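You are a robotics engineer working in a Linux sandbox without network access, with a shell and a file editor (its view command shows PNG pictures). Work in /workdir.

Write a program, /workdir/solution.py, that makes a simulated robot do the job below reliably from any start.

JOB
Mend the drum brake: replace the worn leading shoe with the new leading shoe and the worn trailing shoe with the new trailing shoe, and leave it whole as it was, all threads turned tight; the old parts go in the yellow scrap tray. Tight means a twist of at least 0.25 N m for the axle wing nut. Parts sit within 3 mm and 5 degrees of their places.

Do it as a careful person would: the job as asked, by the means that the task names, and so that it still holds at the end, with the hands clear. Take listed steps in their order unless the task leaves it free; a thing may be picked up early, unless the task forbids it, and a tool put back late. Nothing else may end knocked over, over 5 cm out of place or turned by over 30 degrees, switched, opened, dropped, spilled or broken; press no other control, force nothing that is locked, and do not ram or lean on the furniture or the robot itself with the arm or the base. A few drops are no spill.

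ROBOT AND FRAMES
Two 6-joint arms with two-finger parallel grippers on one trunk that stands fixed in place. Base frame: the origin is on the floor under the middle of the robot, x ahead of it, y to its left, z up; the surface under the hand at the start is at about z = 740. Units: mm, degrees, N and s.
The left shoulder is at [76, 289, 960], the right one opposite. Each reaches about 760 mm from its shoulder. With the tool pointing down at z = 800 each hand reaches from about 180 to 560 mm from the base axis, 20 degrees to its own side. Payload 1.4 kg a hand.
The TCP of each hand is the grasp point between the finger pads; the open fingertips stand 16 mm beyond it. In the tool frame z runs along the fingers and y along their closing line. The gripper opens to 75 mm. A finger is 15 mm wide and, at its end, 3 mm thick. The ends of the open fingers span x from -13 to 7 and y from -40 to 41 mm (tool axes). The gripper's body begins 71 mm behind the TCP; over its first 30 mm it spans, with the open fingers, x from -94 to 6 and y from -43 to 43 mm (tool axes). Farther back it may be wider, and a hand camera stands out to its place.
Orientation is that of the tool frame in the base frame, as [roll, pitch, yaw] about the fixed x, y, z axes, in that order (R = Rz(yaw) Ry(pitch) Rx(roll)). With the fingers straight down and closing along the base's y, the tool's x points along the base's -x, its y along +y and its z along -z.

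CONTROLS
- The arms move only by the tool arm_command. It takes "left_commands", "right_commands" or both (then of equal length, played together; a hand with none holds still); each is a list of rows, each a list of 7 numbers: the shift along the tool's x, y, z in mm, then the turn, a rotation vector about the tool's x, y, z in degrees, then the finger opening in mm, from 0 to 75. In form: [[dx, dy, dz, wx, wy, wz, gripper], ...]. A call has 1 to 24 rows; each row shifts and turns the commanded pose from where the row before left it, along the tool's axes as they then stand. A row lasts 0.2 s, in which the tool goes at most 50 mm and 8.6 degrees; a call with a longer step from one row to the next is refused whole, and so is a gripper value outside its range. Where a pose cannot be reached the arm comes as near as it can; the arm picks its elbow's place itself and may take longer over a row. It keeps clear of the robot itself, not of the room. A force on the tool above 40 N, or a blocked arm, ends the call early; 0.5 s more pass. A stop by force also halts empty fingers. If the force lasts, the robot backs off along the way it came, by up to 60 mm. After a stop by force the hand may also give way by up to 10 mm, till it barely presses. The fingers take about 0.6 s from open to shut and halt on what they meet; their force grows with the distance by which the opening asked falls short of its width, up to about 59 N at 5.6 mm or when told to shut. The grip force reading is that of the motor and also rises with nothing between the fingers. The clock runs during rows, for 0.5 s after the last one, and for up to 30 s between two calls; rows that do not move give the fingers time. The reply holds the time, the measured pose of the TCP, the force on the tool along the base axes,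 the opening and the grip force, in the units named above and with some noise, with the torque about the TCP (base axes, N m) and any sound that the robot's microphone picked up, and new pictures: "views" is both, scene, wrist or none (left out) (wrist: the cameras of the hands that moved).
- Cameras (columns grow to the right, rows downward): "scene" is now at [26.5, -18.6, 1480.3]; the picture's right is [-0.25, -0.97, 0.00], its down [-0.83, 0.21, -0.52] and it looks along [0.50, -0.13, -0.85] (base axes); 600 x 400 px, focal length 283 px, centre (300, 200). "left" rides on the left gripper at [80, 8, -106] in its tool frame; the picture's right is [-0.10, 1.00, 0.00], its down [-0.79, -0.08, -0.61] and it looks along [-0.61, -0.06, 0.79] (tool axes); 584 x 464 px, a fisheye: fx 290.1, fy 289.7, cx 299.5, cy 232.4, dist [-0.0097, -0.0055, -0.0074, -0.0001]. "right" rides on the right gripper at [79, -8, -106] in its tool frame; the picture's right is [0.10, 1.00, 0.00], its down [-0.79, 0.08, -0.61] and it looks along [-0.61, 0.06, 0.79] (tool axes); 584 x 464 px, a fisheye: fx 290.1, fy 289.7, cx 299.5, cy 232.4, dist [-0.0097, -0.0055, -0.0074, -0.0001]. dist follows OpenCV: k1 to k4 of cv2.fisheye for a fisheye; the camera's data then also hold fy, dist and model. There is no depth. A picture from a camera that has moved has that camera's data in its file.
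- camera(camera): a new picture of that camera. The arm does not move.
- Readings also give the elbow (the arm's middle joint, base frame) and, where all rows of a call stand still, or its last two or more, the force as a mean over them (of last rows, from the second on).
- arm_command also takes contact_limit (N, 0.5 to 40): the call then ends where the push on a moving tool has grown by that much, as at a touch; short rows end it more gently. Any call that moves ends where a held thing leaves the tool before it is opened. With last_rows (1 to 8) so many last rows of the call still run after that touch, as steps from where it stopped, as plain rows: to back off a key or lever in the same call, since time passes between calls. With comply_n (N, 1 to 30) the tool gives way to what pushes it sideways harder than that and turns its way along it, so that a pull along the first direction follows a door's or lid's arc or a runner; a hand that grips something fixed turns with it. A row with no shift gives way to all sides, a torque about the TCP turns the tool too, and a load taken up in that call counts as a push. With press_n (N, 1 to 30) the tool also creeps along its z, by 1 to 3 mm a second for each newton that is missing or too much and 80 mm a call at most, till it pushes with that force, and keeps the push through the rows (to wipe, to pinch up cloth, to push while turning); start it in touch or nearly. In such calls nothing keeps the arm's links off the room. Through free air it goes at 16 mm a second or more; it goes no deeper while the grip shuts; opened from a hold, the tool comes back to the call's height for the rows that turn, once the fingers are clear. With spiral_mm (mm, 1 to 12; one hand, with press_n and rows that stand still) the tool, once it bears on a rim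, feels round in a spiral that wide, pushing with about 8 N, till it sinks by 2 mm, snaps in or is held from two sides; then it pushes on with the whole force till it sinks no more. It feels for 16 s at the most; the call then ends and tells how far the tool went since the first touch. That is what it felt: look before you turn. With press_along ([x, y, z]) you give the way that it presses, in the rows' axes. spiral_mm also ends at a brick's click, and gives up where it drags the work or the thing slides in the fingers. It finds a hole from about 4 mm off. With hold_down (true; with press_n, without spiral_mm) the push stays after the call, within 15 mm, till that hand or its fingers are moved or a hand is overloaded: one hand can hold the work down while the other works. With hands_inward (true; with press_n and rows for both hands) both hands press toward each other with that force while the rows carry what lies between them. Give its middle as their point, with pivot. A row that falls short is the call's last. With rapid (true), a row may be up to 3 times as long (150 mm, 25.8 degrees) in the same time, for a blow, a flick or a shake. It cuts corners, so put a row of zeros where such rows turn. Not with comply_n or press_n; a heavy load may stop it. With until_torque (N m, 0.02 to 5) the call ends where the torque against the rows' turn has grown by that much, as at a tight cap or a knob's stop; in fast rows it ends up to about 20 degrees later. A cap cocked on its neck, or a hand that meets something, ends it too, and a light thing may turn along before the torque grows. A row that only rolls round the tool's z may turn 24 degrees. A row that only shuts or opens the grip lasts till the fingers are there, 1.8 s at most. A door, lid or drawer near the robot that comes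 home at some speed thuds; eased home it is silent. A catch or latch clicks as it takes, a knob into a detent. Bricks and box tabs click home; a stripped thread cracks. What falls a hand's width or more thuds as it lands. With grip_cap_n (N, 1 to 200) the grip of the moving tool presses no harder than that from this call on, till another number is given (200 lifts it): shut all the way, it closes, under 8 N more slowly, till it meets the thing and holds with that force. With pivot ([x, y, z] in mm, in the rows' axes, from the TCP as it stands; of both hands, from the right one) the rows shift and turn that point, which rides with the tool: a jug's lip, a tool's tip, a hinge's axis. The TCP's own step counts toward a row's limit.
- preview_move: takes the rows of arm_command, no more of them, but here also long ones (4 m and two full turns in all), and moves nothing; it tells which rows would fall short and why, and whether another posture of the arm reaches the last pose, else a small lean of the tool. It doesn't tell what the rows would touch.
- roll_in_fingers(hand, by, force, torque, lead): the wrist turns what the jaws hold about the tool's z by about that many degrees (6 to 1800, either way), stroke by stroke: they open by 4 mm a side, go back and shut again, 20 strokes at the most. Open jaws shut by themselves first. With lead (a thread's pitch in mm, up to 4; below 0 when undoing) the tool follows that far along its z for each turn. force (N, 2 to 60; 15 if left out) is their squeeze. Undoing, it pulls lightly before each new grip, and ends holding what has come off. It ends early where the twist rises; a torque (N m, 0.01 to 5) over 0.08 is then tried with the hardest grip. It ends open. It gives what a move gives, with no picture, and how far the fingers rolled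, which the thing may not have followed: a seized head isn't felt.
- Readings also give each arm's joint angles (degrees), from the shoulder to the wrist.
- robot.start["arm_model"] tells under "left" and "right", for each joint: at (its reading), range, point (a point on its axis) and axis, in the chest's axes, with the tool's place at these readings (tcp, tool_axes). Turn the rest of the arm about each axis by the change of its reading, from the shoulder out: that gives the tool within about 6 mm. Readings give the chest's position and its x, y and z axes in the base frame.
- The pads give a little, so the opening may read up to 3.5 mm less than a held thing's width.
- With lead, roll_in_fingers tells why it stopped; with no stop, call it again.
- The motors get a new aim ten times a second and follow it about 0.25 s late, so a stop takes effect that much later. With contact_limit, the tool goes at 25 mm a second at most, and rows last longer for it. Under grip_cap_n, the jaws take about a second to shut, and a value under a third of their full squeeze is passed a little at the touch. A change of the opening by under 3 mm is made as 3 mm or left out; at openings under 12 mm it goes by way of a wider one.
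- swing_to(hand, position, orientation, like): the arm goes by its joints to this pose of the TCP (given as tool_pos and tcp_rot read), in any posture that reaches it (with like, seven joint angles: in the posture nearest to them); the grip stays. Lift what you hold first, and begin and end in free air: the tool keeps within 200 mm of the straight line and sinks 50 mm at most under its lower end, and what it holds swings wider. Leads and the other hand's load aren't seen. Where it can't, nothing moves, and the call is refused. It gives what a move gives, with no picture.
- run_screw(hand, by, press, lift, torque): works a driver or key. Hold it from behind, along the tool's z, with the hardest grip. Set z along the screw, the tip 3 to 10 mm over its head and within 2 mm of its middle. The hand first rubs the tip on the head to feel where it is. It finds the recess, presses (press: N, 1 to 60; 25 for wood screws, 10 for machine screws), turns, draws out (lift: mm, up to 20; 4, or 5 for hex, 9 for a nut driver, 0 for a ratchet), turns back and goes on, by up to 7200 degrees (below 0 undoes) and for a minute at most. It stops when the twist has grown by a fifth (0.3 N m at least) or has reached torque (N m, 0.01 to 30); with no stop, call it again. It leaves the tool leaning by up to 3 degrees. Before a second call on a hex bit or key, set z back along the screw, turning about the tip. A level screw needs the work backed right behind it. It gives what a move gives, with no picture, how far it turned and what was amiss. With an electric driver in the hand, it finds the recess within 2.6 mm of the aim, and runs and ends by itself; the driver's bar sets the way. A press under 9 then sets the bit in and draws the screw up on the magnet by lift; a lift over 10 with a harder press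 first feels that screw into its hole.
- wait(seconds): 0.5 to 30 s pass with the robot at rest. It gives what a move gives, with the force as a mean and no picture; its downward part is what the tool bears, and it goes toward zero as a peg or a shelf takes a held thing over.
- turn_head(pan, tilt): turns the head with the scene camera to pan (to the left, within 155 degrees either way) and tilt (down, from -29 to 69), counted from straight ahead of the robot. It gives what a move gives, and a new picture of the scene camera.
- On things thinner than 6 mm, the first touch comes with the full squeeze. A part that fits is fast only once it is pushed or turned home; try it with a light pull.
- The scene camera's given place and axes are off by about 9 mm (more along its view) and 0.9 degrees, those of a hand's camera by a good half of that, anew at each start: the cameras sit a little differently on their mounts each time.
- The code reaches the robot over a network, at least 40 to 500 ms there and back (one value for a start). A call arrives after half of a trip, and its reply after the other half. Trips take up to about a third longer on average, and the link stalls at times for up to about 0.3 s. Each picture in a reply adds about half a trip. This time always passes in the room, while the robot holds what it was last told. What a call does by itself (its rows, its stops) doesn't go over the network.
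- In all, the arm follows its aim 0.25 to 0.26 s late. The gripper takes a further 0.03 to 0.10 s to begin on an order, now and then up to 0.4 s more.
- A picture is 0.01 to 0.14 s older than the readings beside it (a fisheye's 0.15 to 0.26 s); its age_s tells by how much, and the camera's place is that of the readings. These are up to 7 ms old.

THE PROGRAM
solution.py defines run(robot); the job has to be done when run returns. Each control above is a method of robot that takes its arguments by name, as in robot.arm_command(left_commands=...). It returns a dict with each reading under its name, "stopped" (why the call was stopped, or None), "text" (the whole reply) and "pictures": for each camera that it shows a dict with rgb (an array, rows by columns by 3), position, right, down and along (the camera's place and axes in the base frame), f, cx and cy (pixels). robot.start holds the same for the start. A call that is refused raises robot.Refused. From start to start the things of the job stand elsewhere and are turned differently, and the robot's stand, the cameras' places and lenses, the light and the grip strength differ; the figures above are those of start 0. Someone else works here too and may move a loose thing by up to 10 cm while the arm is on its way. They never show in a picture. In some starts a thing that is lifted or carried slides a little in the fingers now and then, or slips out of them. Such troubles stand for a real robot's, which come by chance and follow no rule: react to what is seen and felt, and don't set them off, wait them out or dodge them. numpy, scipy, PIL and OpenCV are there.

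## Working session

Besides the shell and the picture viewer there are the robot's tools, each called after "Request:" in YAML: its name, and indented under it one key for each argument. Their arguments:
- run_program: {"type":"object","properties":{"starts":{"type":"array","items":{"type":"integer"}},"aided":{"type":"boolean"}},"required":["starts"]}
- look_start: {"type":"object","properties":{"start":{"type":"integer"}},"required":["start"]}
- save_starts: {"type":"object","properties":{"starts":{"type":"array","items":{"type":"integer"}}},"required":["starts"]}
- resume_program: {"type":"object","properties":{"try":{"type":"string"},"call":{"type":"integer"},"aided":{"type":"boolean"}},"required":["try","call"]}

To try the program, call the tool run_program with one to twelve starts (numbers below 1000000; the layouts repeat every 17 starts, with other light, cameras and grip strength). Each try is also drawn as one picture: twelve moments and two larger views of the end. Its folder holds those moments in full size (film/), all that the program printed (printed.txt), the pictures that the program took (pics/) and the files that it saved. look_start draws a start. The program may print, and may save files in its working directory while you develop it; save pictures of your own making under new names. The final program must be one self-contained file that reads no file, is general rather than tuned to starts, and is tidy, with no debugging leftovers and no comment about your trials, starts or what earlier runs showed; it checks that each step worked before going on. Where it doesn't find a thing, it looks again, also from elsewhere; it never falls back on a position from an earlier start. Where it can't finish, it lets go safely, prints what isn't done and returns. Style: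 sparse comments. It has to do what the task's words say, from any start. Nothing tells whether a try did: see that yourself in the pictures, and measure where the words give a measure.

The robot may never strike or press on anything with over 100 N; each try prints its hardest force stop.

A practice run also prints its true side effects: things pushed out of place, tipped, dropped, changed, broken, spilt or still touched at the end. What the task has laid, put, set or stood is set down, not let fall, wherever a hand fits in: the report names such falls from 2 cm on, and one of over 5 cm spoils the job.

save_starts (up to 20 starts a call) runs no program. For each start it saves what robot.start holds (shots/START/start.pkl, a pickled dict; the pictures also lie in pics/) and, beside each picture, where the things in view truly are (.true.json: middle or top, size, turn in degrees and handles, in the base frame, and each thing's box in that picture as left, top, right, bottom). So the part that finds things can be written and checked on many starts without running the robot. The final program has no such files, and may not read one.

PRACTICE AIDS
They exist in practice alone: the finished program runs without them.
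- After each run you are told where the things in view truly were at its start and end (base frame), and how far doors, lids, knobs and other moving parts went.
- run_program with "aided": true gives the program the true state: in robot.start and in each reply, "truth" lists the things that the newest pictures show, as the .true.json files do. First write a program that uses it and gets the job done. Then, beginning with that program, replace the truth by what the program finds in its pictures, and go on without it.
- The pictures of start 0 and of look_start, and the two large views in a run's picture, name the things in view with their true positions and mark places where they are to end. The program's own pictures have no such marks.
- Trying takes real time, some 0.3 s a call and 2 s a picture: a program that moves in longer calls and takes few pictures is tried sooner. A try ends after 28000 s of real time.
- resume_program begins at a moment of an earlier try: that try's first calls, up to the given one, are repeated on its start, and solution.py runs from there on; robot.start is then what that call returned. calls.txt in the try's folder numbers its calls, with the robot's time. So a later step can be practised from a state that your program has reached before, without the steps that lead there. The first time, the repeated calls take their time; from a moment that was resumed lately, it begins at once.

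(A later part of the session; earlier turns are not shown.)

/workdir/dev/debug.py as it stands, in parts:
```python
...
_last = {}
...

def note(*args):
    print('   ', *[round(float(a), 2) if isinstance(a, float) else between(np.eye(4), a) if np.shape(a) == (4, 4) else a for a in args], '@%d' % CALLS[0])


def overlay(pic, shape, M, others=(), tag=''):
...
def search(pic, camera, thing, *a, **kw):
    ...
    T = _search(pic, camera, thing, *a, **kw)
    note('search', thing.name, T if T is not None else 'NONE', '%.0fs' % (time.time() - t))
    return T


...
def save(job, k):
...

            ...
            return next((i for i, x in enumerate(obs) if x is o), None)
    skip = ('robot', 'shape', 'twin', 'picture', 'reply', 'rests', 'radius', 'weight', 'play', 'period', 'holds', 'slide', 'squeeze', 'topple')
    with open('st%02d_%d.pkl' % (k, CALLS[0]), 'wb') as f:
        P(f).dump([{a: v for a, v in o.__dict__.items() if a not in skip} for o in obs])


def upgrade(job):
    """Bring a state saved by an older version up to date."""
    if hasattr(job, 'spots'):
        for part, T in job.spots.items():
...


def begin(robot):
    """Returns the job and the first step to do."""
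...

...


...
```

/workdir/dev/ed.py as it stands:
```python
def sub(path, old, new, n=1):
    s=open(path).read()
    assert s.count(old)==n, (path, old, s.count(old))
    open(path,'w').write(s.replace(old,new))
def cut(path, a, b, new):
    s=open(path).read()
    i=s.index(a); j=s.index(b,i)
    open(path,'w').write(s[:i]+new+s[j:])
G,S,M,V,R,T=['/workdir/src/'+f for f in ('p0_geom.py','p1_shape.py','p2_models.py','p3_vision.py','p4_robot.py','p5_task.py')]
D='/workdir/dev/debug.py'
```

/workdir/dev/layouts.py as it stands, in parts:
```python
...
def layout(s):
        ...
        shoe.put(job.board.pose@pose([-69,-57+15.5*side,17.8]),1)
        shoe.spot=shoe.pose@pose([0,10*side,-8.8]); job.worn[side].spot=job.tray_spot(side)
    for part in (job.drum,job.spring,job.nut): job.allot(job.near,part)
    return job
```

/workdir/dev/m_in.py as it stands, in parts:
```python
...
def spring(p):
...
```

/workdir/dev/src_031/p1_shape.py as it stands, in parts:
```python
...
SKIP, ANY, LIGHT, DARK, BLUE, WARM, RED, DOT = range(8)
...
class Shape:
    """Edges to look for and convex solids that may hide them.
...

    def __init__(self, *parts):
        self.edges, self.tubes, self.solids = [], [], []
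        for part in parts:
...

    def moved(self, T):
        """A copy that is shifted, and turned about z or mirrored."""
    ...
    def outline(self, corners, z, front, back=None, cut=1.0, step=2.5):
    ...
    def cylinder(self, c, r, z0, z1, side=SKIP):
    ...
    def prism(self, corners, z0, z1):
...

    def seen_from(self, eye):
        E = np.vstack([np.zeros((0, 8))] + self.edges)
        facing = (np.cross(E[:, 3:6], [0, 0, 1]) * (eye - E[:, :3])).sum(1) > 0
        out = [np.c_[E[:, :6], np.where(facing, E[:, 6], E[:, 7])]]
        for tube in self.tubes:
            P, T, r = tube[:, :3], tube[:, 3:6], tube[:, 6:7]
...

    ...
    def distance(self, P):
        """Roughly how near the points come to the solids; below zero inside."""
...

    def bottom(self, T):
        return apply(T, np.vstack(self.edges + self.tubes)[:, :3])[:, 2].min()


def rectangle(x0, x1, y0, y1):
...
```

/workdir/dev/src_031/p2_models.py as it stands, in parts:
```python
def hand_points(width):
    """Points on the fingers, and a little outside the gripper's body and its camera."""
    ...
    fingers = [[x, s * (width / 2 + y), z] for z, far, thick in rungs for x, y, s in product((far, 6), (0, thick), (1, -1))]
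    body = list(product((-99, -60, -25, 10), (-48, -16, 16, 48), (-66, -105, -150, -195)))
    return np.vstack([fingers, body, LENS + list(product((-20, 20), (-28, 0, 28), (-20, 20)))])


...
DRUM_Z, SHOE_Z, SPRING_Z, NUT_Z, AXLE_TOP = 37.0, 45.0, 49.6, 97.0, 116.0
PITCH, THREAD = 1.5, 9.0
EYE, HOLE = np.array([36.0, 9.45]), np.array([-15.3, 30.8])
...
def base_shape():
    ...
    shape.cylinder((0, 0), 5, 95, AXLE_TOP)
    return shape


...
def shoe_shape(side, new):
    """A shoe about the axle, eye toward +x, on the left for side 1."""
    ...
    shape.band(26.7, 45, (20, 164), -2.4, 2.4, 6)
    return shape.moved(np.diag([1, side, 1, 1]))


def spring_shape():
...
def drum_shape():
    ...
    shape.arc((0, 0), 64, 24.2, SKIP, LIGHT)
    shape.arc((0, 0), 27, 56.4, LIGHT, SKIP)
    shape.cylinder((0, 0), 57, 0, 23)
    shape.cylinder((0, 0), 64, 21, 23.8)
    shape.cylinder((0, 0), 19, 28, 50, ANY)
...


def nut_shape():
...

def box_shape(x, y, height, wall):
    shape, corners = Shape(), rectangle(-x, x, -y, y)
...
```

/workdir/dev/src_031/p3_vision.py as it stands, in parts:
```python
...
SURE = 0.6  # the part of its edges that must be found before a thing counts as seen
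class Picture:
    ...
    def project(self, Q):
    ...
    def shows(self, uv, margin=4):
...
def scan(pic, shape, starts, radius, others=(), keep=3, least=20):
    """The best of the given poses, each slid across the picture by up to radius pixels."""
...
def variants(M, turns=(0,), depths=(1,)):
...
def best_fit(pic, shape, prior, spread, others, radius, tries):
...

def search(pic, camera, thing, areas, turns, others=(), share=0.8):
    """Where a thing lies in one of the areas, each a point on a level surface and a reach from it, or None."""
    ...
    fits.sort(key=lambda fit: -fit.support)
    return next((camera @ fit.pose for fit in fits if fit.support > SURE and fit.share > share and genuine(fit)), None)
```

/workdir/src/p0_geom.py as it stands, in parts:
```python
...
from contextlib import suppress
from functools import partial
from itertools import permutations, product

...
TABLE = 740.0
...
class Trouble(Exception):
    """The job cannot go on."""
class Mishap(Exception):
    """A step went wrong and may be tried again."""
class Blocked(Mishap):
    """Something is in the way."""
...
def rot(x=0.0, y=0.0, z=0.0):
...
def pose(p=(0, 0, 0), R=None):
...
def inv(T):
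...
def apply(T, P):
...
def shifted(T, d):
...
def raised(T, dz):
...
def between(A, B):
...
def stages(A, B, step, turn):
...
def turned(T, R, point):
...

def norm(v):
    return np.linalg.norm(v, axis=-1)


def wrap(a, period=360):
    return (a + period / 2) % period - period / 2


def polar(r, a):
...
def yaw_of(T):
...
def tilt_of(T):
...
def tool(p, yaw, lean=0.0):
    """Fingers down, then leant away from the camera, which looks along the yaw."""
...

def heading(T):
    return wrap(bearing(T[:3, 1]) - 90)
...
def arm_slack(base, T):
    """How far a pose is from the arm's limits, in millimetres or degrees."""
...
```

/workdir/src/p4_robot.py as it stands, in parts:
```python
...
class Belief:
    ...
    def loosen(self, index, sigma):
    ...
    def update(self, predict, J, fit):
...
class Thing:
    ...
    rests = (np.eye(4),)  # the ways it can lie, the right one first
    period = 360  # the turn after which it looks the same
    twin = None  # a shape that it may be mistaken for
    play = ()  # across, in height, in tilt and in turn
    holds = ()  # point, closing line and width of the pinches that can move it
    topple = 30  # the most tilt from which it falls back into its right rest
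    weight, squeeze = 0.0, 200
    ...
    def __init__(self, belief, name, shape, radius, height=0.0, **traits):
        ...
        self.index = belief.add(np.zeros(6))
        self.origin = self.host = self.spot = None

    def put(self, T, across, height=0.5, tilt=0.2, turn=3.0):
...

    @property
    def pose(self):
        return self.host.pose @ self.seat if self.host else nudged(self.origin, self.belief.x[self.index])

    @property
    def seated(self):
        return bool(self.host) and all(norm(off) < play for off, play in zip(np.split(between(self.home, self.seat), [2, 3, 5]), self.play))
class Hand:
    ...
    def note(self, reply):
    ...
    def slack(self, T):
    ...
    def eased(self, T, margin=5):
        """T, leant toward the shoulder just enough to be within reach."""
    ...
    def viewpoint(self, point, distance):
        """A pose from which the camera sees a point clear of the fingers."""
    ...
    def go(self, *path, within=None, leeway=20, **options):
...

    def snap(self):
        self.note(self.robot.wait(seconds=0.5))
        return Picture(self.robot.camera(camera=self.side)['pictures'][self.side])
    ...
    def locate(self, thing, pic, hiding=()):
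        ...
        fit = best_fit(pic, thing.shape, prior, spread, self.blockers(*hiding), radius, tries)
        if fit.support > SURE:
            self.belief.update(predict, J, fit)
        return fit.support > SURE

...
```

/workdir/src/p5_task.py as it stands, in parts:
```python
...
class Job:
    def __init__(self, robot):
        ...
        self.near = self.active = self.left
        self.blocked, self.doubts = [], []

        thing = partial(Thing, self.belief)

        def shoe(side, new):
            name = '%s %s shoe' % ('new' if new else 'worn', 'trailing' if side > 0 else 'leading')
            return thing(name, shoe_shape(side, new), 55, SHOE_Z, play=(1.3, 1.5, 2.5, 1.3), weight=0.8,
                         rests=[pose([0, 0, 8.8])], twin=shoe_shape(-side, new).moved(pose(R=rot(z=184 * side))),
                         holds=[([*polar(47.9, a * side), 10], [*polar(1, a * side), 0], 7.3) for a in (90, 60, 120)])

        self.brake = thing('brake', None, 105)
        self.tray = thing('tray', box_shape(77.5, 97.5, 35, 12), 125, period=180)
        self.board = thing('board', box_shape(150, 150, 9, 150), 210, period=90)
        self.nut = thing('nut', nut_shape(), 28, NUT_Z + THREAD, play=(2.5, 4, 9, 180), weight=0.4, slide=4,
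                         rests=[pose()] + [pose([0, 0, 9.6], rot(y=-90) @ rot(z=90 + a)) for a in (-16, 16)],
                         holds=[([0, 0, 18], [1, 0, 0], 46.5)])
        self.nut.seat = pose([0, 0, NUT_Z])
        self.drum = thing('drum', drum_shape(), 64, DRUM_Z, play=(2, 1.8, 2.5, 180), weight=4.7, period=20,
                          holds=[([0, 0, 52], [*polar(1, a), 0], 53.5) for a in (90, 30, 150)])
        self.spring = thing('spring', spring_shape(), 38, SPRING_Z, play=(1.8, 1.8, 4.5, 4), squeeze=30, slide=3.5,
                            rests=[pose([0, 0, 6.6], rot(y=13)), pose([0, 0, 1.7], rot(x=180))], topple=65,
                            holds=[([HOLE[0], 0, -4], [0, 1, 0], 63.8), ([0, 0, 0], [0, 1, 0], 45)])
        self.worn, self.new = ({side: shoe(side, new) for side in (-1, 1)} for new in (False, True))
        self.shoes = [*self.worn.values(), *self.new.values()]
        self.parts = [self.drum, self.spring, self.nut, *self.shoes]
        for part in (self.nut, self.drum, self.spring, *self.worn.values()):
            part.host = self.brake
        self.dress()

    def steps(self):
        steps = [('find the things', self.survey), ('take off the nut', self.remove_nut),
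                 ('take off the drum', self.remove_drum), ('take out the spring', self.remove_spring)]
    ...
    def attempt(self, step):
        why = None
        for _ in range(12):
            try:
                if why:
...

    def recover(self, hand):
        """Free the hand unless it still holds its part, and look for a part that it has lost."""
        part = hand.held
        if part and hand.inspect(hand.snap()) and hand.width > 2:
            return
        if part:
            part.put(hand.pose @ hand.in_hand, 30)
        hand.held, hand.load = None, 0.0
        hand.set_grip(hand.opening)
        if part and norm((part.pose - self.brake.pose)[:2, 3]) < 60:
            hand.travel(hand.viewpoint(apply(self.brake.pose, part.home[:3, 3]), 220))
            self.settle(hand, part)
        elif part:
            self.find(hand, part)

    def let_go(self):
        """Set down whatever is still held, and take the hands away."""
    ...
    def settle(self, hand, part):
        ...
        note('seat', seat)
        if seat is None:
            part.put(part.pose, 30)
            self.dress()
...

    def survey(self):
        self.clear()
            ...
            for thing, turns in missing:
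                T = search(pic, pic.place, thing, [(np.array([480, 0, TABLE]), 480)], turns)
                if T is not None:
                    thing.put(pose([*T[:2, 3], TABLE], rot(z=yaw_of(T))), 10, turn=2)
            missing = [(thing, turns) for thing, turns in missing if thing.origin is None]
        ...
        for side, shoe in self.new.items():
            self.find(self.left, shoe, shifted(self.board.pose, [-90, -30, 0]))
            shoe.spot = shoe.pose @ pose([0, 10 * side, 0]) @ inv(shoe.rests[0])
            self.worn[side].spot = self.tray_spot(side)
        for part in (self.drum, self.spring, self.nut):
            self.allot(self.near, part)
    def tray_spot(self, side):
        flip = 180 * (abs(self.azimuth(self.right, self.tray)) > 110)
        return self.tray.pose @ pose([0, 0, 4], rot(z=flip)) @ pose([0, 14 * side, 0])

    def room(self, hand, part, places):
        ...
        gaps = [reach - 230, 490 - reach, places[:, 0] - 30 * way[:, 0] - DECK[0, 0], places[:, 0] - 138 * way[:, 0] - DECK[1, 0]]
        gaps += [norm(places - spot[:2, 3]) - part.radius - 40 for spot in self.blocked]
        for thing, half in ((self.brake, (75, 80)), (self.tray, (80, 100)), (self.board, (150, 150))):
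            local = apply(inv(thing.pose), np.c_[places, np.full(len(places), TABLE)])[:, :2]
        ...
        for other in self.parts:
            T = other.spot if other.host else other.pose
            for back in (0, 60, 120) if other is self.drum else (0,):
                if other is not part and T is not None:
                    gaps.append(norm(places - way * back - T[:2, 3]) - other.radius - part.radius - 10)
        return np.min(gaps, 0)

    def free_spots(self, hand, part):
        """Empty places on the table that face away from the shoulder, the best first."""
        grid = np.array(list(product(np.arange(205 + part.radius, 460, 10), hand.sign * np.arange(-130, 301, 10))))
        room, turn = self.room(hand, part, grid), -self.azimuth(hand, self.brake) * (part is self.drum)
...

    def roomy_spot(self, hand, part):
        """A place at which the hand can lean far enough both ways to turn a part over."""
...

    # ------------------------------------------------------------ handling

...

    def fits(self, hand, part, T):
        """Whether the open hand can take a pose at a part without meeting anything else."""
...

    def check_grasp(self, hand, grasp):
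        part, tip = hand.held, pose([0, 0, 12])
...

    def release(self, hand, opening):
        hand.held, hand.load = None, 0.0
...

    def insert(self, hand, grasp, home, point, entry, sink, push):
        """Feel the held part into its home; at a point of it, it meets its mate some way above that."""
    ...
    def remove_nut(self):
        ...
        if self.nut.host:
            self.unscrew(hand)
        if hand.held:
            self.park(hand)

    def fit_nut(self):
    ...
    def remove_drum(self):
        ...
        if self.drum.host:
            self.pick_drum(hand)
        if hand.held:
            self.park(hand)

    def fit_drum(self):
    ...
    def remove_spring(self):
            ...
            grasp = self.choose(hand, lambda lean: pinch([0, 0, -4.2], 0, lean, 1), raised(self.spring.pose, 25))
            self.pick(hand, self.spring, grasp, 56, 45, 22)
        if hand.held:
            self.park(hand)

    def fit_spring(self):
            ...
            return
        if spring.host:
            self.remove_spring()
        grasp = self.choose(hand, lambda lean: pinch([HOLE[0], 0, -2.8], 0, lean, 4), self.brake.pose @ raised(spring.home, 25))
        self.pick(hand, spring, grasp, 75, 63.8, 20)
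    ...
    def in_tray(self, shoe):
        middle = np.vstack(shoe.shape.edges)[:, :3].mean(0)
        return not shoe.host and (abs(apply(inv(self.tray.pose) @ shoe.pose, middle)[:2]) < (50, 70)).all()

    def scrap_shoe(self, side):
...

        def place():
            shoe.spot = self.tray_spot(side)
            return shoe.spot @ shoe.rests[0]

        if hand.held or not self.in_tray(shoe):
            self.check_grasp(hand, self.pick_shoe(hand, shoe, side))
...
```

View /tmp/m.png

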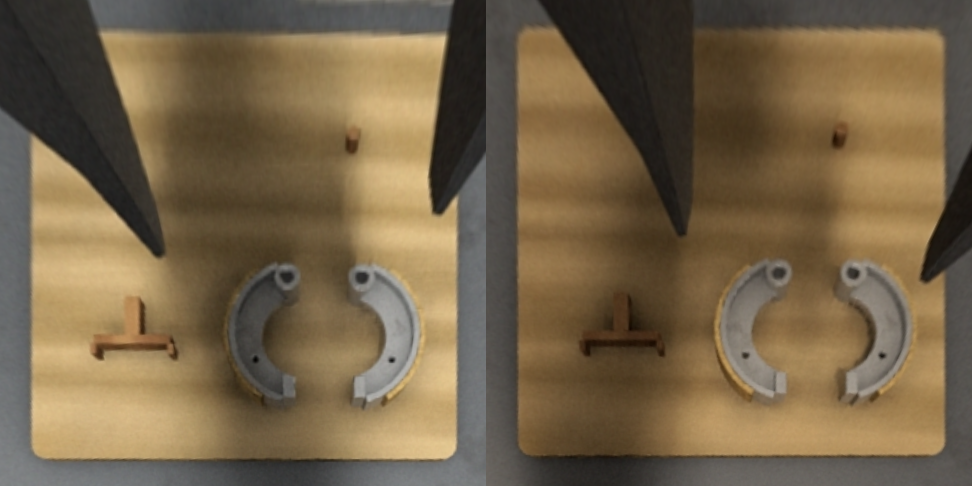

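```bash
cd /workdir; cat > /tmp/e.py <<'E'
exec(open('/workdir/dev/ed.py').read())
# ---- geometry
sub(G,"from itertools import permutations, product","from itertools import islice, product")
sub(G,'''def heading(T):''','''def pinches(frame, width, leans):
    """Grasps from either side round the y axis of a frame, each with its width."""
    return [(frame @ tool([0, 0, 0], yaw, lean) @ pose([0.7, 0, -9]), width) for lean in leans for yaw in (0, 180)]


def heading(T):''')
sub(G,'''def norm(v):
    return np.linalg.norm(v, axis=-1)
''','''def norm(v):
    return np.linalg.norm(v, axis=-1)


def unit(v):
    return v / (norm(v) + 1e-9)
''')
# ---- shapes
sub(S,'''    def __init__(self, *parts):
        self.edges''','''    two_faced = False  # whether it looks from below as it does from above

    def __init__(self, *parts):
        self.edges''')
sub(S,'''    def seen_from(self, eye):
''','''    def seen_from(self, eye):
        if self.two_faced and eye[2] < 0:
            P, T, kind = self.seen_from(eye * [1, 1, -1])
            return P * [1, 1, -1], T * [-1, -1, 1], kind
''')
sub(S,'''    def bottom(self, T):
        return apply(T, np.vstack(self.edges + self.tubes)[:, :3])[:, 2].min()
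''','''    @cached_property
    def points(self):
        return np.vstack(self.edges + self.tubes)[:, :3]

    def middle(self, T):
        return apply(T, (self.points.min(0) + self.points.max(0)) / 2)

    def bottom(self, T):
        return apply(T, self.points)[:, 2].min()
''')
sub(G,"from functools import partial","from functools import cached_property, lru_cache, partial")
sub(S,"def hand_points(width):","@lru_cache\ndef hand_points(width):")
sub(S,"(-99, -60, -25, 10), (-48, -16, 16, 48), (-66, -105, -150, -195)","(-101, -60, -25, 12), (-50, -16, 16, 50), (-64, -105, -150, -195)")
sub(M,'''    return shape.moved(np.diag([1, side, 1, 1]))''','''    shape = shape.moved(np.diag([1, side, 1, 1]))
    shape.two_faced = True
    return shape''')
sub(M,'''    shape.arc((0, 0), 27, 56.4, LIGHT, SKIP)
''','''    shape.arc((0, 0), 27, 56.4, LIGHT, SKIP)
    shape.arc((0, 0), 57, 0, SKIP, step=10)
''')
cut(M,"def box_shape","\n\n\n" if False else "    return shape\n",'''def box_shape(x, y, height):
    shape, corners = Shape(), rectangle(-x, x, -y, y)
    shape.outline(corners, height, SKIP, WARM, cut=12, step=5)
    shape.outline(corners, 1, WARM, SKIP, cut=12, step=5)
    return shape


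def tray_shape():
    shape = box_shape(77.5, 97.5, 35)
    shape.prism(rectangle(-66, 66, -86, 86), -9, 4)
    for s in (1, -1):
        shape.prism(s * rectangle(65.5, 77.5, -97.5, 97.5), 0, 35)
        shape.prism(s * rectangle(-77.5, 77.5, 85.5, 97.5), 0, 35)
    return shape


def board_shape():
    shape = box_shape(150, 150, 9)
    shape.prism(rectangle(-150, 150, -150, 150), 0, 9)
    shape.prism(rectangle(-82, -42, 48, 106), 0, 19)
    shape.cylinder((66, -76), 4, 0, 19)
''')
# ---- vision
cut(V,"def search(","\n\n" if False else "    return next((camera @ fit.pose",'''def propped_fit(pic, shape, fit, others):
    """A better fit, if there is one, for a thing that leans on something."""
    best, spread = fit, np.diag([400, 400, 400, 225, 225, 225])
    for _ in range(2 * (fit.support < 0.85)):
        middle = shape.middle(best.pose)
        tries = [shifted(turned(best.pose, rot(*a), middle), middle * d)
                 for a in product((-12, 0, 12), repeat=3) for d in (-0.08, -0.04, 0, 0.04)]
        best = max(best, best_fit(pic, shape, best.pose, spread, others, 8, tries), key=lambda f: f.support)
    return best if best.support > fit.support + 0.07 else fit


def search(pic, camera, thing, areas, turns, rests, others=(), loose=False):
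    """Where a thing may lie, the likeliest first; each area is a point on a level surface and a reach from it."""
    eye, origin, shape = inv(camera), camera[:3, 3], thing.shape
    spread = np.diag([100, 100, 100, 25, 25, 64])

    def lying(p, yaw=0):
        return eye @ pose(p, rot(z=yaw))

    def polish(M, rest):
        tries = [N @ rest for N in variants(M, range(-15, 16, 3), (0.97, 1, 1.03))]
        return best_fit(pic, shape, M @ rest, spread, others, 8, tries)

    def distinct(fits):
        fits = sorted((fit for fit in fits if fit.share > (0.8 if loose else 0.5)), key=lambda fit: -fit.support)
        rays = [unit(shape.middle(fit.pose)) for fit in fits]
        return [fit for i, fit in enumerate(fits) if all(norm(rays[i] - ray) > 0.07 for ray in rays[:i])][:5]

    fits = []
    for (centre, reach), rest in product(areas, rests):
        step = 55 * norm(origin - centre) / pic.f[0]
        axis = np.linspace(-reach, reach, 2 * int(np.ceil(2 * reach / step)) + 1)[1::2]
        places = [p for p in centre + list(product(axis, axis, [0])) if pic.shows(pic.project(apply(eye, p)))]
        full = len(shape.seen_from(inv(lying(centre) @ rest)[:3, 3])[0])
        hints = []
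        for M in scan(pic, shape, [lying(p, a) @ rest for p in places for a in turns], 40, others, 60, 0.4 * full):
            T = camera @ M @ inv(rest)
            p = origin + (T[:3, 3] - origin) * (centre[2] - origin[2]) / (T[2, 3] - origin[2])
            if len(hints) < 8 and all(norm(p - q) > 15 or abs(wrap(yaw_of(T) - a)) > 25 for q, a in hints):
                hints.append((p, yaw_of(T)))
                fits.append(polish(lying(*hints[-1]), rest))
    fits = distinct(fits)
    if thing.twin is not None:
        fits += [polish(fit.pose @ thing.twin, np.eye(4)) for fit in fits]
    if loose:
        fits = [propped_fit(pic, shape, fit, others) for fit in fits if fit.support > 0.3]
    note('fits', [(round(f.support, 2), shape.middle(camera @ f.pose).round(), round(tilt_of(camera @ f.pose))) for f in distinct(fits)])
''')
s=open(V).read(); i=s.index("    return next((camera @ fit.pose"); open(V,'w').write(s[:i]+"    return [camera @ fit.pose for fit in distinct(fits) if fit.support > SURE]\n\n\n")
# ---- robot
sub(R,'''    twin = None  # a shape that it may be mistaken for
''','''    twin = None  # a pose in which it looks nearly the same
''')
sub(R,'''    holds = ()  # point, closing line and width of the pinches that can move it
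''','''    holds = ()  # the pinches that can move it
''')
sub(R,'''    period = 360  #''','''    right = 1  # how many of them will do
    period = 360  #''')
sub(R,"self.origin = self.host = self.spot = None","self.origin = self.host = self.spot = None\n        self.stray = False")
sub(R,'''    @property
    def seated(self):''','''    @property
    def middle(self):
        return self.shape.middle(self.pose)

    @property
    def seated(self):''')
sub(R,'''    def snap(self):
        self.note(self.robot.wait(seconds=0.5))''','''    def snap(self, pause=0.5):
        self.note(self.robot.wait(seconds=pause))''')
sub(R,'''        if fit.support > SURE:
            self.belief.update(predict, J, fit)
''','''        if fit.support < 0.75:
            freer = best_fit(pic, thing.shape, prior, spread + np.diag([36, 36, 36, 0, 0, 0]), self.blockers(*hiding), radius + 8, tries)
            if freer.support > max(fit.support + 0.06, SURE):
                self.belief.loosen(self.index[6:9], [6, 6, 6])
                fit = freer
        note(fit)
        if fit.support > SURE:
            self.belief.update(predict, J, fit)
''')
# ---- job
cut(T,"        def shoe(side, new):","        self.worn, self.new =",'''        def shoe(side, new):
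            name = '%s %s shoe' % ('new' if new else 'worn', 'trailing' if side > 0 else 'leading')
            rests = [pose([0, -26 * side, 8.8], rot(y=a)) for a in (0, 180)]
            rests += [pose([0, 0, z], rot(x=a * side)) for z, a in ((-1, 90), (51.8, -90))]
            holds = []
            for rim in (pose([*polar(47.9, a * side), 0], rot(z=(a - 90) * side)) for a in (90, 55, 125)):
                for face in (0, 180):
                    holds += pinches(rim @ pose(R=rot(y=face)) @ pose([0, 0, 10]), 7.3, range(-50, 51, 5))
                holds += pinches(rim @ pose(R=rot(x=90)), 17.3, range(0, 360, 10))
            return thing(name, shoe_shape(side, new), 48, SHOE_Z, play=(1.3, 1.5, 2.5, 1.3), weight=0.8, topple=72,
                         rests=rests, right=1 if new else 4, holds=holds, twin=pose(R=rot(z=4 * side) @ rot(y=180)))

        around = range(0, 360, 5)
        self.brake = thing('brake', None, 105)
        self.tray = thing('tray', tray_shape(), 125, period=180)
        self.board = thing('board', board_shape(), 210, period=90)
        self.nut = thing('nut', nut_shape(), 28, NUT_Z + THREAD, play=(2.5, 4, 9, 180), weight=0.4, slide=4,
                         rests=[pose(), *[pose([10, 0, 9.6], rot(y=-90) @ rot(z=90 + a)) for a in (-16, 16)],
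                                pose([10, 0, 15.8], rot(y=-125) @ rot(z=90))],
                         holds=pinches(pose([0, 0, 18], rot(z=90)), 46.5, around))
        self.nut.seat = pose([0, 0, NUT_Z])
        self.drum = thing('drum', drum_shape(), 64, DRUM_Z, play=(2, 1.8, 2.5, 180), weight=4.7, period=20,
                          holds=[hold for a in (0, 60, 120) for hold in pinches(pose([0, 0, 52], rot(z=a)), 53.5, range(-30, 41, 10))])
        self.spring = thing('spring', spring_shape(), 38, SPRING_Z, play=(1.8, 1.8, 4.5, 4), squeeze=30, slide=3.5,
                            rests=[pose([0, 0, 6.6], rot(y=13)), pose([0, 0, 1.7], rot(x=180))], topple=70,
                            holds=pinches(pose([HOLE[0], 0, -4]), 63.8, around) + pinches(pose(), 45, around))
''')
cut(T,"    def recover(","    def let_go",'''    def recover(self, hand):
        """Free the hand unless it still holds its part, and look for a part that it has lost."""
        part, picture = hand.held, hand.snap(1.5)
        if part and hand.width > 2:
            return None if hand.inspect(picture) else self.park(hand)
        if part:
            part.put(hand.pose @ hand.in_hand, 30)
        hand.held, hand.load = None, 0.0
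        hand.set_grip(hand.opening)
        if part and norm((part.pose - self.brake.pose)[:2, 3]) < 40:
            hand.travel(hand.viewpoint(apply(self.brake.pose, part.home[:3, 3]), 220))
            self.settle(hand, part)
        elif part:
            self.find(hand, part)

''')
sub(T,"for _ in range(12):\n            try:","for _ in range(16):\n            try:")
cut(T,"        if seat is None:\n            part.put","    def survey",'''        part.seat = part.home if seat is None else seat
        if seat is None or not part.seated:
            part.put(part.pose, 30)
        self.dress()
        if not part.host:
            self.find(hand, part)

    def grounded(self, part, T):
        """A pose moved up or down onto what lies under it."""
        free = [dz for dz in range(-12, 13) if self.gap(part, apply(raised(T, dz), part.shape.points)) > -0.5]
        return raised(T, free[0]) if free and free[0] > -12 else T

    def seek(self, hand, thing, areas):
        """Take a picture; the poses at which it may show a thing, and not one of its likes."""
        fresh = thing.origin is None
        half, step = (60, 12) if thing is self.brake else (thing.period / 2, 20)
        turns = np.arange(step / 2 - half, half, step) + (yaw_of(thing.pose) if thing not in self.parts else 0)
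        likes = [shoe.middle for shoe in self.shoes if thing in self.shoes and shoe is not thing and (shoe.host or shoe.origin is not None)]
        hand.picture = hand.snap()
        found = search(hand.picture, hand.camera, thing, areas, turns, thing.rests[:1 if fresh else None], hand.blockers(),
                       thing in self.parts and not fresh)
        return [T for T in found if all(norm(thing.shape.middle(T) - other) > 24 for other in likes) and not (fresh and tilt_of(T) > 30)]

    def confirm(self, hand, thing, T):
        """Check a find, that of a part from close by, and learn from it."""
        if thing not in self.parts:
            thing.put(pose([*T[:2, 3], TABLE], rot(z=yaw_of(T))), 10)
            return hand.locate(thing, hand.picture)
        middle = thing.shape.middle(T)
        views = [hand.viewpoint(middle, 150 + 1.5 * thing.radius + more) for more in (0, 30, 60, 90)]
        for view in [view for view in views if self.fits(hand, thing, raised(view, -12))][:1]:
            hand.travel(view)
            hand.go(view, step=15)
            for T in self.seek(hand, thing, [(np.r_[middle[:2], thing.shape.bottom(self.grounded(thing, T))], 15)])[:1]:
                thing.put(self.grounded(thing, T), 10, 1.5, 4, 4)
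                hand.belief.loosen(hand.index[6:9], [3, 3, 5])
                thing.stray = True
                return hand.locate(thing, hand.picture)
        return False

    def find(self, hand, thing, around=None):
        """Search for a thing from one viewpoint after another."""
        thing = thing.host or thing
        last = thing.pose if around is None else around
        centre, axle = np.r_[thing.shape.middle(last)[:2], TABLE], self.brake.pose[:3, 3]
        hand.grip = hand.grip if hand.held else 75
        for shift in ((0, 0), (-80, 0), (0, 100), (0, -100), (80, 0), (-80, 150), (-80, -150)):
            point = centre + [*shift, 0]
            view = hand.viewpoint(point + [0, 0, 40 * (thing is self.brake)], 290)
            if hand.slack(view) < 0 or norm((point - hand.base)[:2]) < 230 or point[1] < min(centre[1], self.right.base[1]):
                continue
            hand.travel(view)
            levels = (45, 100) if around is None and thing in self.parts and norm(point - axle) < 140 else ()
            found = self.seek(hand, thing, [(point, 150)] + [(axle + [0, 0, z], 50) for z in levels])
            if any(self.confirm(hand, thing, T) for T in found[:2]):
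                return
        thing.put(last, 30)
        if not (thing in self.worn.values() and self.in_tray(thing)):
            raise Trouble('the %s was not found' % thing.name)
        self.doubts.append('the %s was left over the tray but is not seen in it' % thing.name)

''')
sub(T,'''                T = search(pic, pic.place, thing, [(np.array([480, 0, TABLE]), 480)], turns)
                if T is not None:
''','''                for T in search(pic, pic.place, thing, [(np.array([480, 0, TABLE]), 480)], turns, thing.rests)[:1]:
''')
sub(T,"shifted(self.board.pose, [-90, -30, 0]))","shifted(self.board.pose, [-90, -30 - 26 * side, 0]))")
sub(T,"            self.worn[side].spot = self.tray_spot(side)\n        for part","        for part")
sub(T,"@ pose([0, 14 * side, 0])","@ pose([0, 40 * side, 0])")
sub(T,"        self.blocked, self.doubts = [], []\n","        self.blocked, self.doubts = None, []\n")
sub(T,"""        gaps += [norm(places - spot[:2, 3]) - part.radius - 40 for spot in self.blocked]
""","""        if self.blocked is not None:
            gaps.append(norm(places - self.blocked[:2]) - 40)
""")
sub(T,"""            T = other.spot if other.host else other.pose
            for back in (0, 60, 120) if other is self.drum else (0,):
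                if other is not part and T is not None:
                    gaps.append(norm(places - way * back - T[:2, 3]) - other.radius - part.radius - 10)
""","""            if other is not part and (other.spot is not None or not other.host):
                at = other.spot[:2, 3] if other.host else other.middle[:2]
                for back in (0, 60, 120) if other is self.drum else (0,):
                    gaps.append(norm(places - way * back - at) - other.radius - part.radius - 10)
""")
sub(T,"hand.sign * np.arange(-130, 301, 10)","hand.sign * np.arange(-130, 301, 10)")
cut(T,"    def roomy_spot","    # ------------------------------------------------------------ handling","")
cut(T,"    def fits(","    def check_grasp",'''    def gap(self, part, P):
        """How near some points come to the table and to the things other than a part."""
        things = [self.brake, self.tray, self.board] + [other for other in self.parts if not other.host and other.origin is not None]
        return min(P[:, 2].min() - TABLE, *(thing.shape.distance(apply(inv(thing.pose), P)) for thing in things if thing is not part))

    def fits(self, hand, part, T, opening=None):
        """Whether the open hand can take a pose at a part without meeting anything else."""
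        P = apply(T, hand_points(opening or hand.grip))
        return P[:, 2].min() > TABLE - 3 and arm_slack(hand.base, T) > -9 and hand.slack(T) > 3 and self.gap(part, P) > -3

    def approach(self, hand, thing, goal, height):
        """Come down to some height over a goal that moves with a thing, watching that thing."""
        def descend(up):
            hand.go(*[hand.eased(T) for T in stages(hand.pose, raised(goal(), up), 20, 7.5)], within=2)

        if hand.slack(goal()) < 0:
            raise Trouble('the %s is out of reach' % thing.name)
        hand.travel(goal())
        if tilt_of(goal()) < 146 and thing in self.parts:
            descend(75)
        for count in range(4):
            if not self.look(hand, thing):
                self.find(hand, thing)
                raise Mishap('the %s was not where it had been' % thing.name)
            if count and norm(between(hand.pose, raised(goal(), height))[:3]) < 5:
                return
            descend(height)

    def pick(self, hand, part, grasp, opening, width, lift):
        if hand.held is part:
            return
        if not part.host and not self.fits(hand, part, part.pose @ grasp, opening):
            self.rearrange(hand, part)
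        self.take(hand, part, grasp, opening, width, lift)

    def take(self, hand, part, grasp, opening, width, lift):
        hand.grip = hand.opening = opening
        self.approach(hand, part, lambda: part.pose @ grasp, 22)
        goal = part.pose @ grasp
        hand.go(shifted(goal, 9 * unit([0, 0, 1] - goal[2, 1] * goal[:3, 1])), within=1, step=4)
        hand.go(goal, step=1.5)
        if abs(hand.set_grip(0, part.squeeze) - width) > 2.5:
            raise Mishap('the grip on the %s is wrong' % part.name)
        self.lift(hand, part, lift)

''')
cut(T,"    def release(","    def insert(",'''    def release(self, hand, opening, away=(0, 0, 25)):
        hand.held, hand.load = None, 0.0
        hand.go(hand.pose)
        hand.set_grip(opening)
        hand.go(hand.eased(shifted(hand.pose, away)), step=4)

    def lay(self, hand, place):
        """Set the held part down, and see how it lies."""
        part = hand.held
        tilt = min(tilt_of(place @ inv(rest)) for rest in part.rests)
        hand.go(*[hand.eased(T, 2) for T in stages(hand.pose, raised(place @ inv(hand.in_hand), 20), 20, 7.5)], within=3)
        hand.inspect(hand.snap())
        hand.go(raised(place @ inv(hand.in_hand), -4), step=2, leeway=26)
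        part.put(place, 4, 1, 2, 4)
        part.stray = False
        self.release(hand, hand.opening, *[-45 * hand.pose[:3, 2]] * int(tilt > 12))
        if tilt > 12 or not self.look(hand, part):
            self.find(hand, part)

    def placings(self, hand, part, grip, spot, T):
        """The turns about a spot at which a grip, a grasp with its opening, can hold a part in some attitude."""
        grasp, opening = grip
        if apply(spot @ T @ grasp, hand_points(opening))[:, 2].min() > spot[2, 3] - 3:
            for turn in sorted(range(-180, 180, 15), key=lambda a: abs(wrap(a, 180 if part is self.nut else 360))):
                place = spot @ pose(R=rot(z=turn)) @ T
                if self.fits(hand, part, place @ grasp, opening):
                    yield place

    def ways_down(self, hand, part, grips, spots, most):
        """Grips and places from which the part falls into a right rest, the most level first."""
        for spot, tilt, rest, grip in product(spots, range(0, most + 1, 4), part.rests[:part.right], grips):
            T = pose(R=rot(*tilt * unit(np.cross((rest @ grip[0])[:3, 2], [0, 0, -1])))) @ rest
            if tilt:
                T = shifted(T, [*-part.shape.middle(T)[:2], 22 * (tilt > 45) - part.shape.bottom(T)])
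            yield from ((grip, place) for place in self.placings(hand, part, grip, spot, T))

    def grips_on(self, part, place):
        """The pinches on a part that lies at a place, as deep as the surface under it lets them go."""
        grips = []
        for grasp, width in part.holds:
            T, opening = place @ grasp, min(width + 13, 75)
            up = max(0, part.shape.bottom(place) - 2 - apply(T, hand_points(opening))[:, 2].min())
            if up < 7 and abs(T[2, 1]) < 0.6:
                grips.append(((inv(place) @ raised(T, up), opening), width))
        return sorted(grips, key=lambda grip: (place @ grip[0][0])[2, 2])

    def plan(self, hand, part, grips, margin=0):
        """A grip and a place that leave the part lying right, or else so that a second move can."""
        self.allot(hand, part)
        spots = [part.spot, *islice(self.free_spots(hand, part), 0, 60, 8)]
        yield from self.ways_down(hand, part, grips, spots, part.topple - margin)
        stops = []
        for rest in part.rests[part.right:]:
            onward = [grip for grip, _ in self.grips_on(part, rest)
                      if next(self.ways_down(hand, part, [grip], spots, part.topple - 4), None)]
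            for spot, grip in product(spots, grips):
                for place in self.placings(hand, part, grip, spot, rest):
                    stops.append((grip, place))
                    if any(self.fits(hand, part, raised(place @ grasp, -1), opening + 4) for grasp, opening in onward):
                        yield grip, place
        yield from stops

    def park(self, hand):
        part = hand.held
        try:
            for (grasp, _), place in self.plan(hand, part, [(inv(hand.in_hand), hand.opening)]):
                note('place', round(tilt_of(place)), part.shape.middle(place), round(180 - tilt_of(place @ grasp)), round(heading(place @ grasp)))
                hand.travel(place @ grasp)
                return self.lay(hand, place)
            raise Blocked('the %s cannot be laid down' % part.name)
        except Blocked:
            self.blocked, part.spot = part.spot[:3, 3], None
            raise

    def rearrange(self, hand, part):
        """Take a stray part however it can be reached, and leave it nearer to lying right."""
        grips = [(grip, width) for grip, width in self.grips_on(part, part.pose) if self.fits(hand, part, part.pose @ grip[0], grip[1])]
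        for chosen, _ in self.plan(hand, part, [grip for grip, _ in grips], 4) if grips else ():
            note('stray', len(grips), round(tilt_of(part.pose)), round(180 - tilt_of(part.pose @ chosen[0])), round(heading(part.pose @ chosen[0])), chosen[1], 'to', round(tilt_of(_)))
            self.take(hand, part, *chosen, next(width for grip, width in grips if grip is chosen), 28)
            self.park(hand)
            raise Mishap('the %s did not lie right' % part.name)
        raise Trouble('the %s cannot be picked up' % part.name)

    def put_aside(self, hand, part):
        if hand.held:
            self.park(hand)
        if part.stray and self.room(hand, part, part.middle[None, :2]) < -15:
            self.rearrange(hand, part)

''')
sub(T,"""            self.unscrew(hand)
        if hand.held:
            self.park(hand)
""","""            self.unscrew(hand)
        self.put_aside(hand, self.nut)
""")
sub(T,"""            self.pick_drum(hand)
        if hand.held:
            self.park(hand)
""","""            self.pick_drum(hand)
        self.put_aside(hand, self.drum)
""")
sub(T,"""56, 45, 22)
        if hand.held:
            self.park(hand)
""","""56, 45, 22)
        self.put_aside(hand, self.spring)
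""")
sub(T,"""        if spring.host:
            self.remove_spring()
""","")
sub(T,"""        middle = np.vstack(shoe.shape.edges)[:, :3].mean(0)
        return not shoe.host and (abs(apply(inv(self.tray.pose) @ shoe.pose, middle)[:2]) < (50, 70)).all()
""","""        return not shoe.host and (abs(apply(inv(self.tray.pose), shoe.middle)[:2]) < (55, 75)).all()
""")
sub(T,"""        def place():
            shoe.spot = self.tray_spot(side)
            return shoe.spot @ shoe.rests[0]

        if hand.held or""","""        def place():
            return self.tray_spot(side) @ shoe.rests[0]

        shoe.spot = self.tray_spot(side)
        if hand.held or""")
# ---- debug
sub(D,'''def note(*args):
''','''def note(*args):
    if isinstance(args[0], Fit):
        return _last.update(fit=args[0])
''')
sub(D,"note('search', thing.name, T if T is not None else 'NONE', '%.0fs' % (time.time() - t))","note('search', thing.name, T[0] if T else 'NONE', '%.0fs' % (time.time() - t))")
sub(D,"'slide', 'squeeze', 'topple')","'slide', 'squeeze', 'topple', 'right') ")
sub(D,"if a not in skip} for o in obs]","if a not in skip or o is job and a == 'right'} for o in obs]")
cut(D,"    if hasattr(job, 'spots'):","def begin","""    if isinstance(job.blocked, list):
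        job.blocked = None
        for side in (-1, 1):
            job.new[side].spot = job.new[side].spot @ pose([0, 26 * side, 0])


""")
sub('/workdir/dev/layouts.py',"shoe.spot=shoe.pose@pose([0,10*side,-8.8])","shoe.spot=shoe.pose@pose([0,36*side,-8.8])")
E
python3 /tmp/e.py && dev/build.sh && sed -n '/def box_shape/,$p' src/p2_models.py | tail -12
```

```text
Traceback (most recent call last):
  File "/tmp/e.py", line 44, in <module>
    sub(S,"def hand_points(width):","@lru_cache\ndef hand_points(width):")
    ~~~^^^^^^^^^^^^^^^^^^^^^^^^^^^^^^^^^^^^^^^^^^^^^^^^^^^^^^^^^^^^^^^^^^^
  File "<string>", line 3, in sub
AssertionError: ('/workdir/src/p1_shape.py', 'def hand_points(width):', 0)
```

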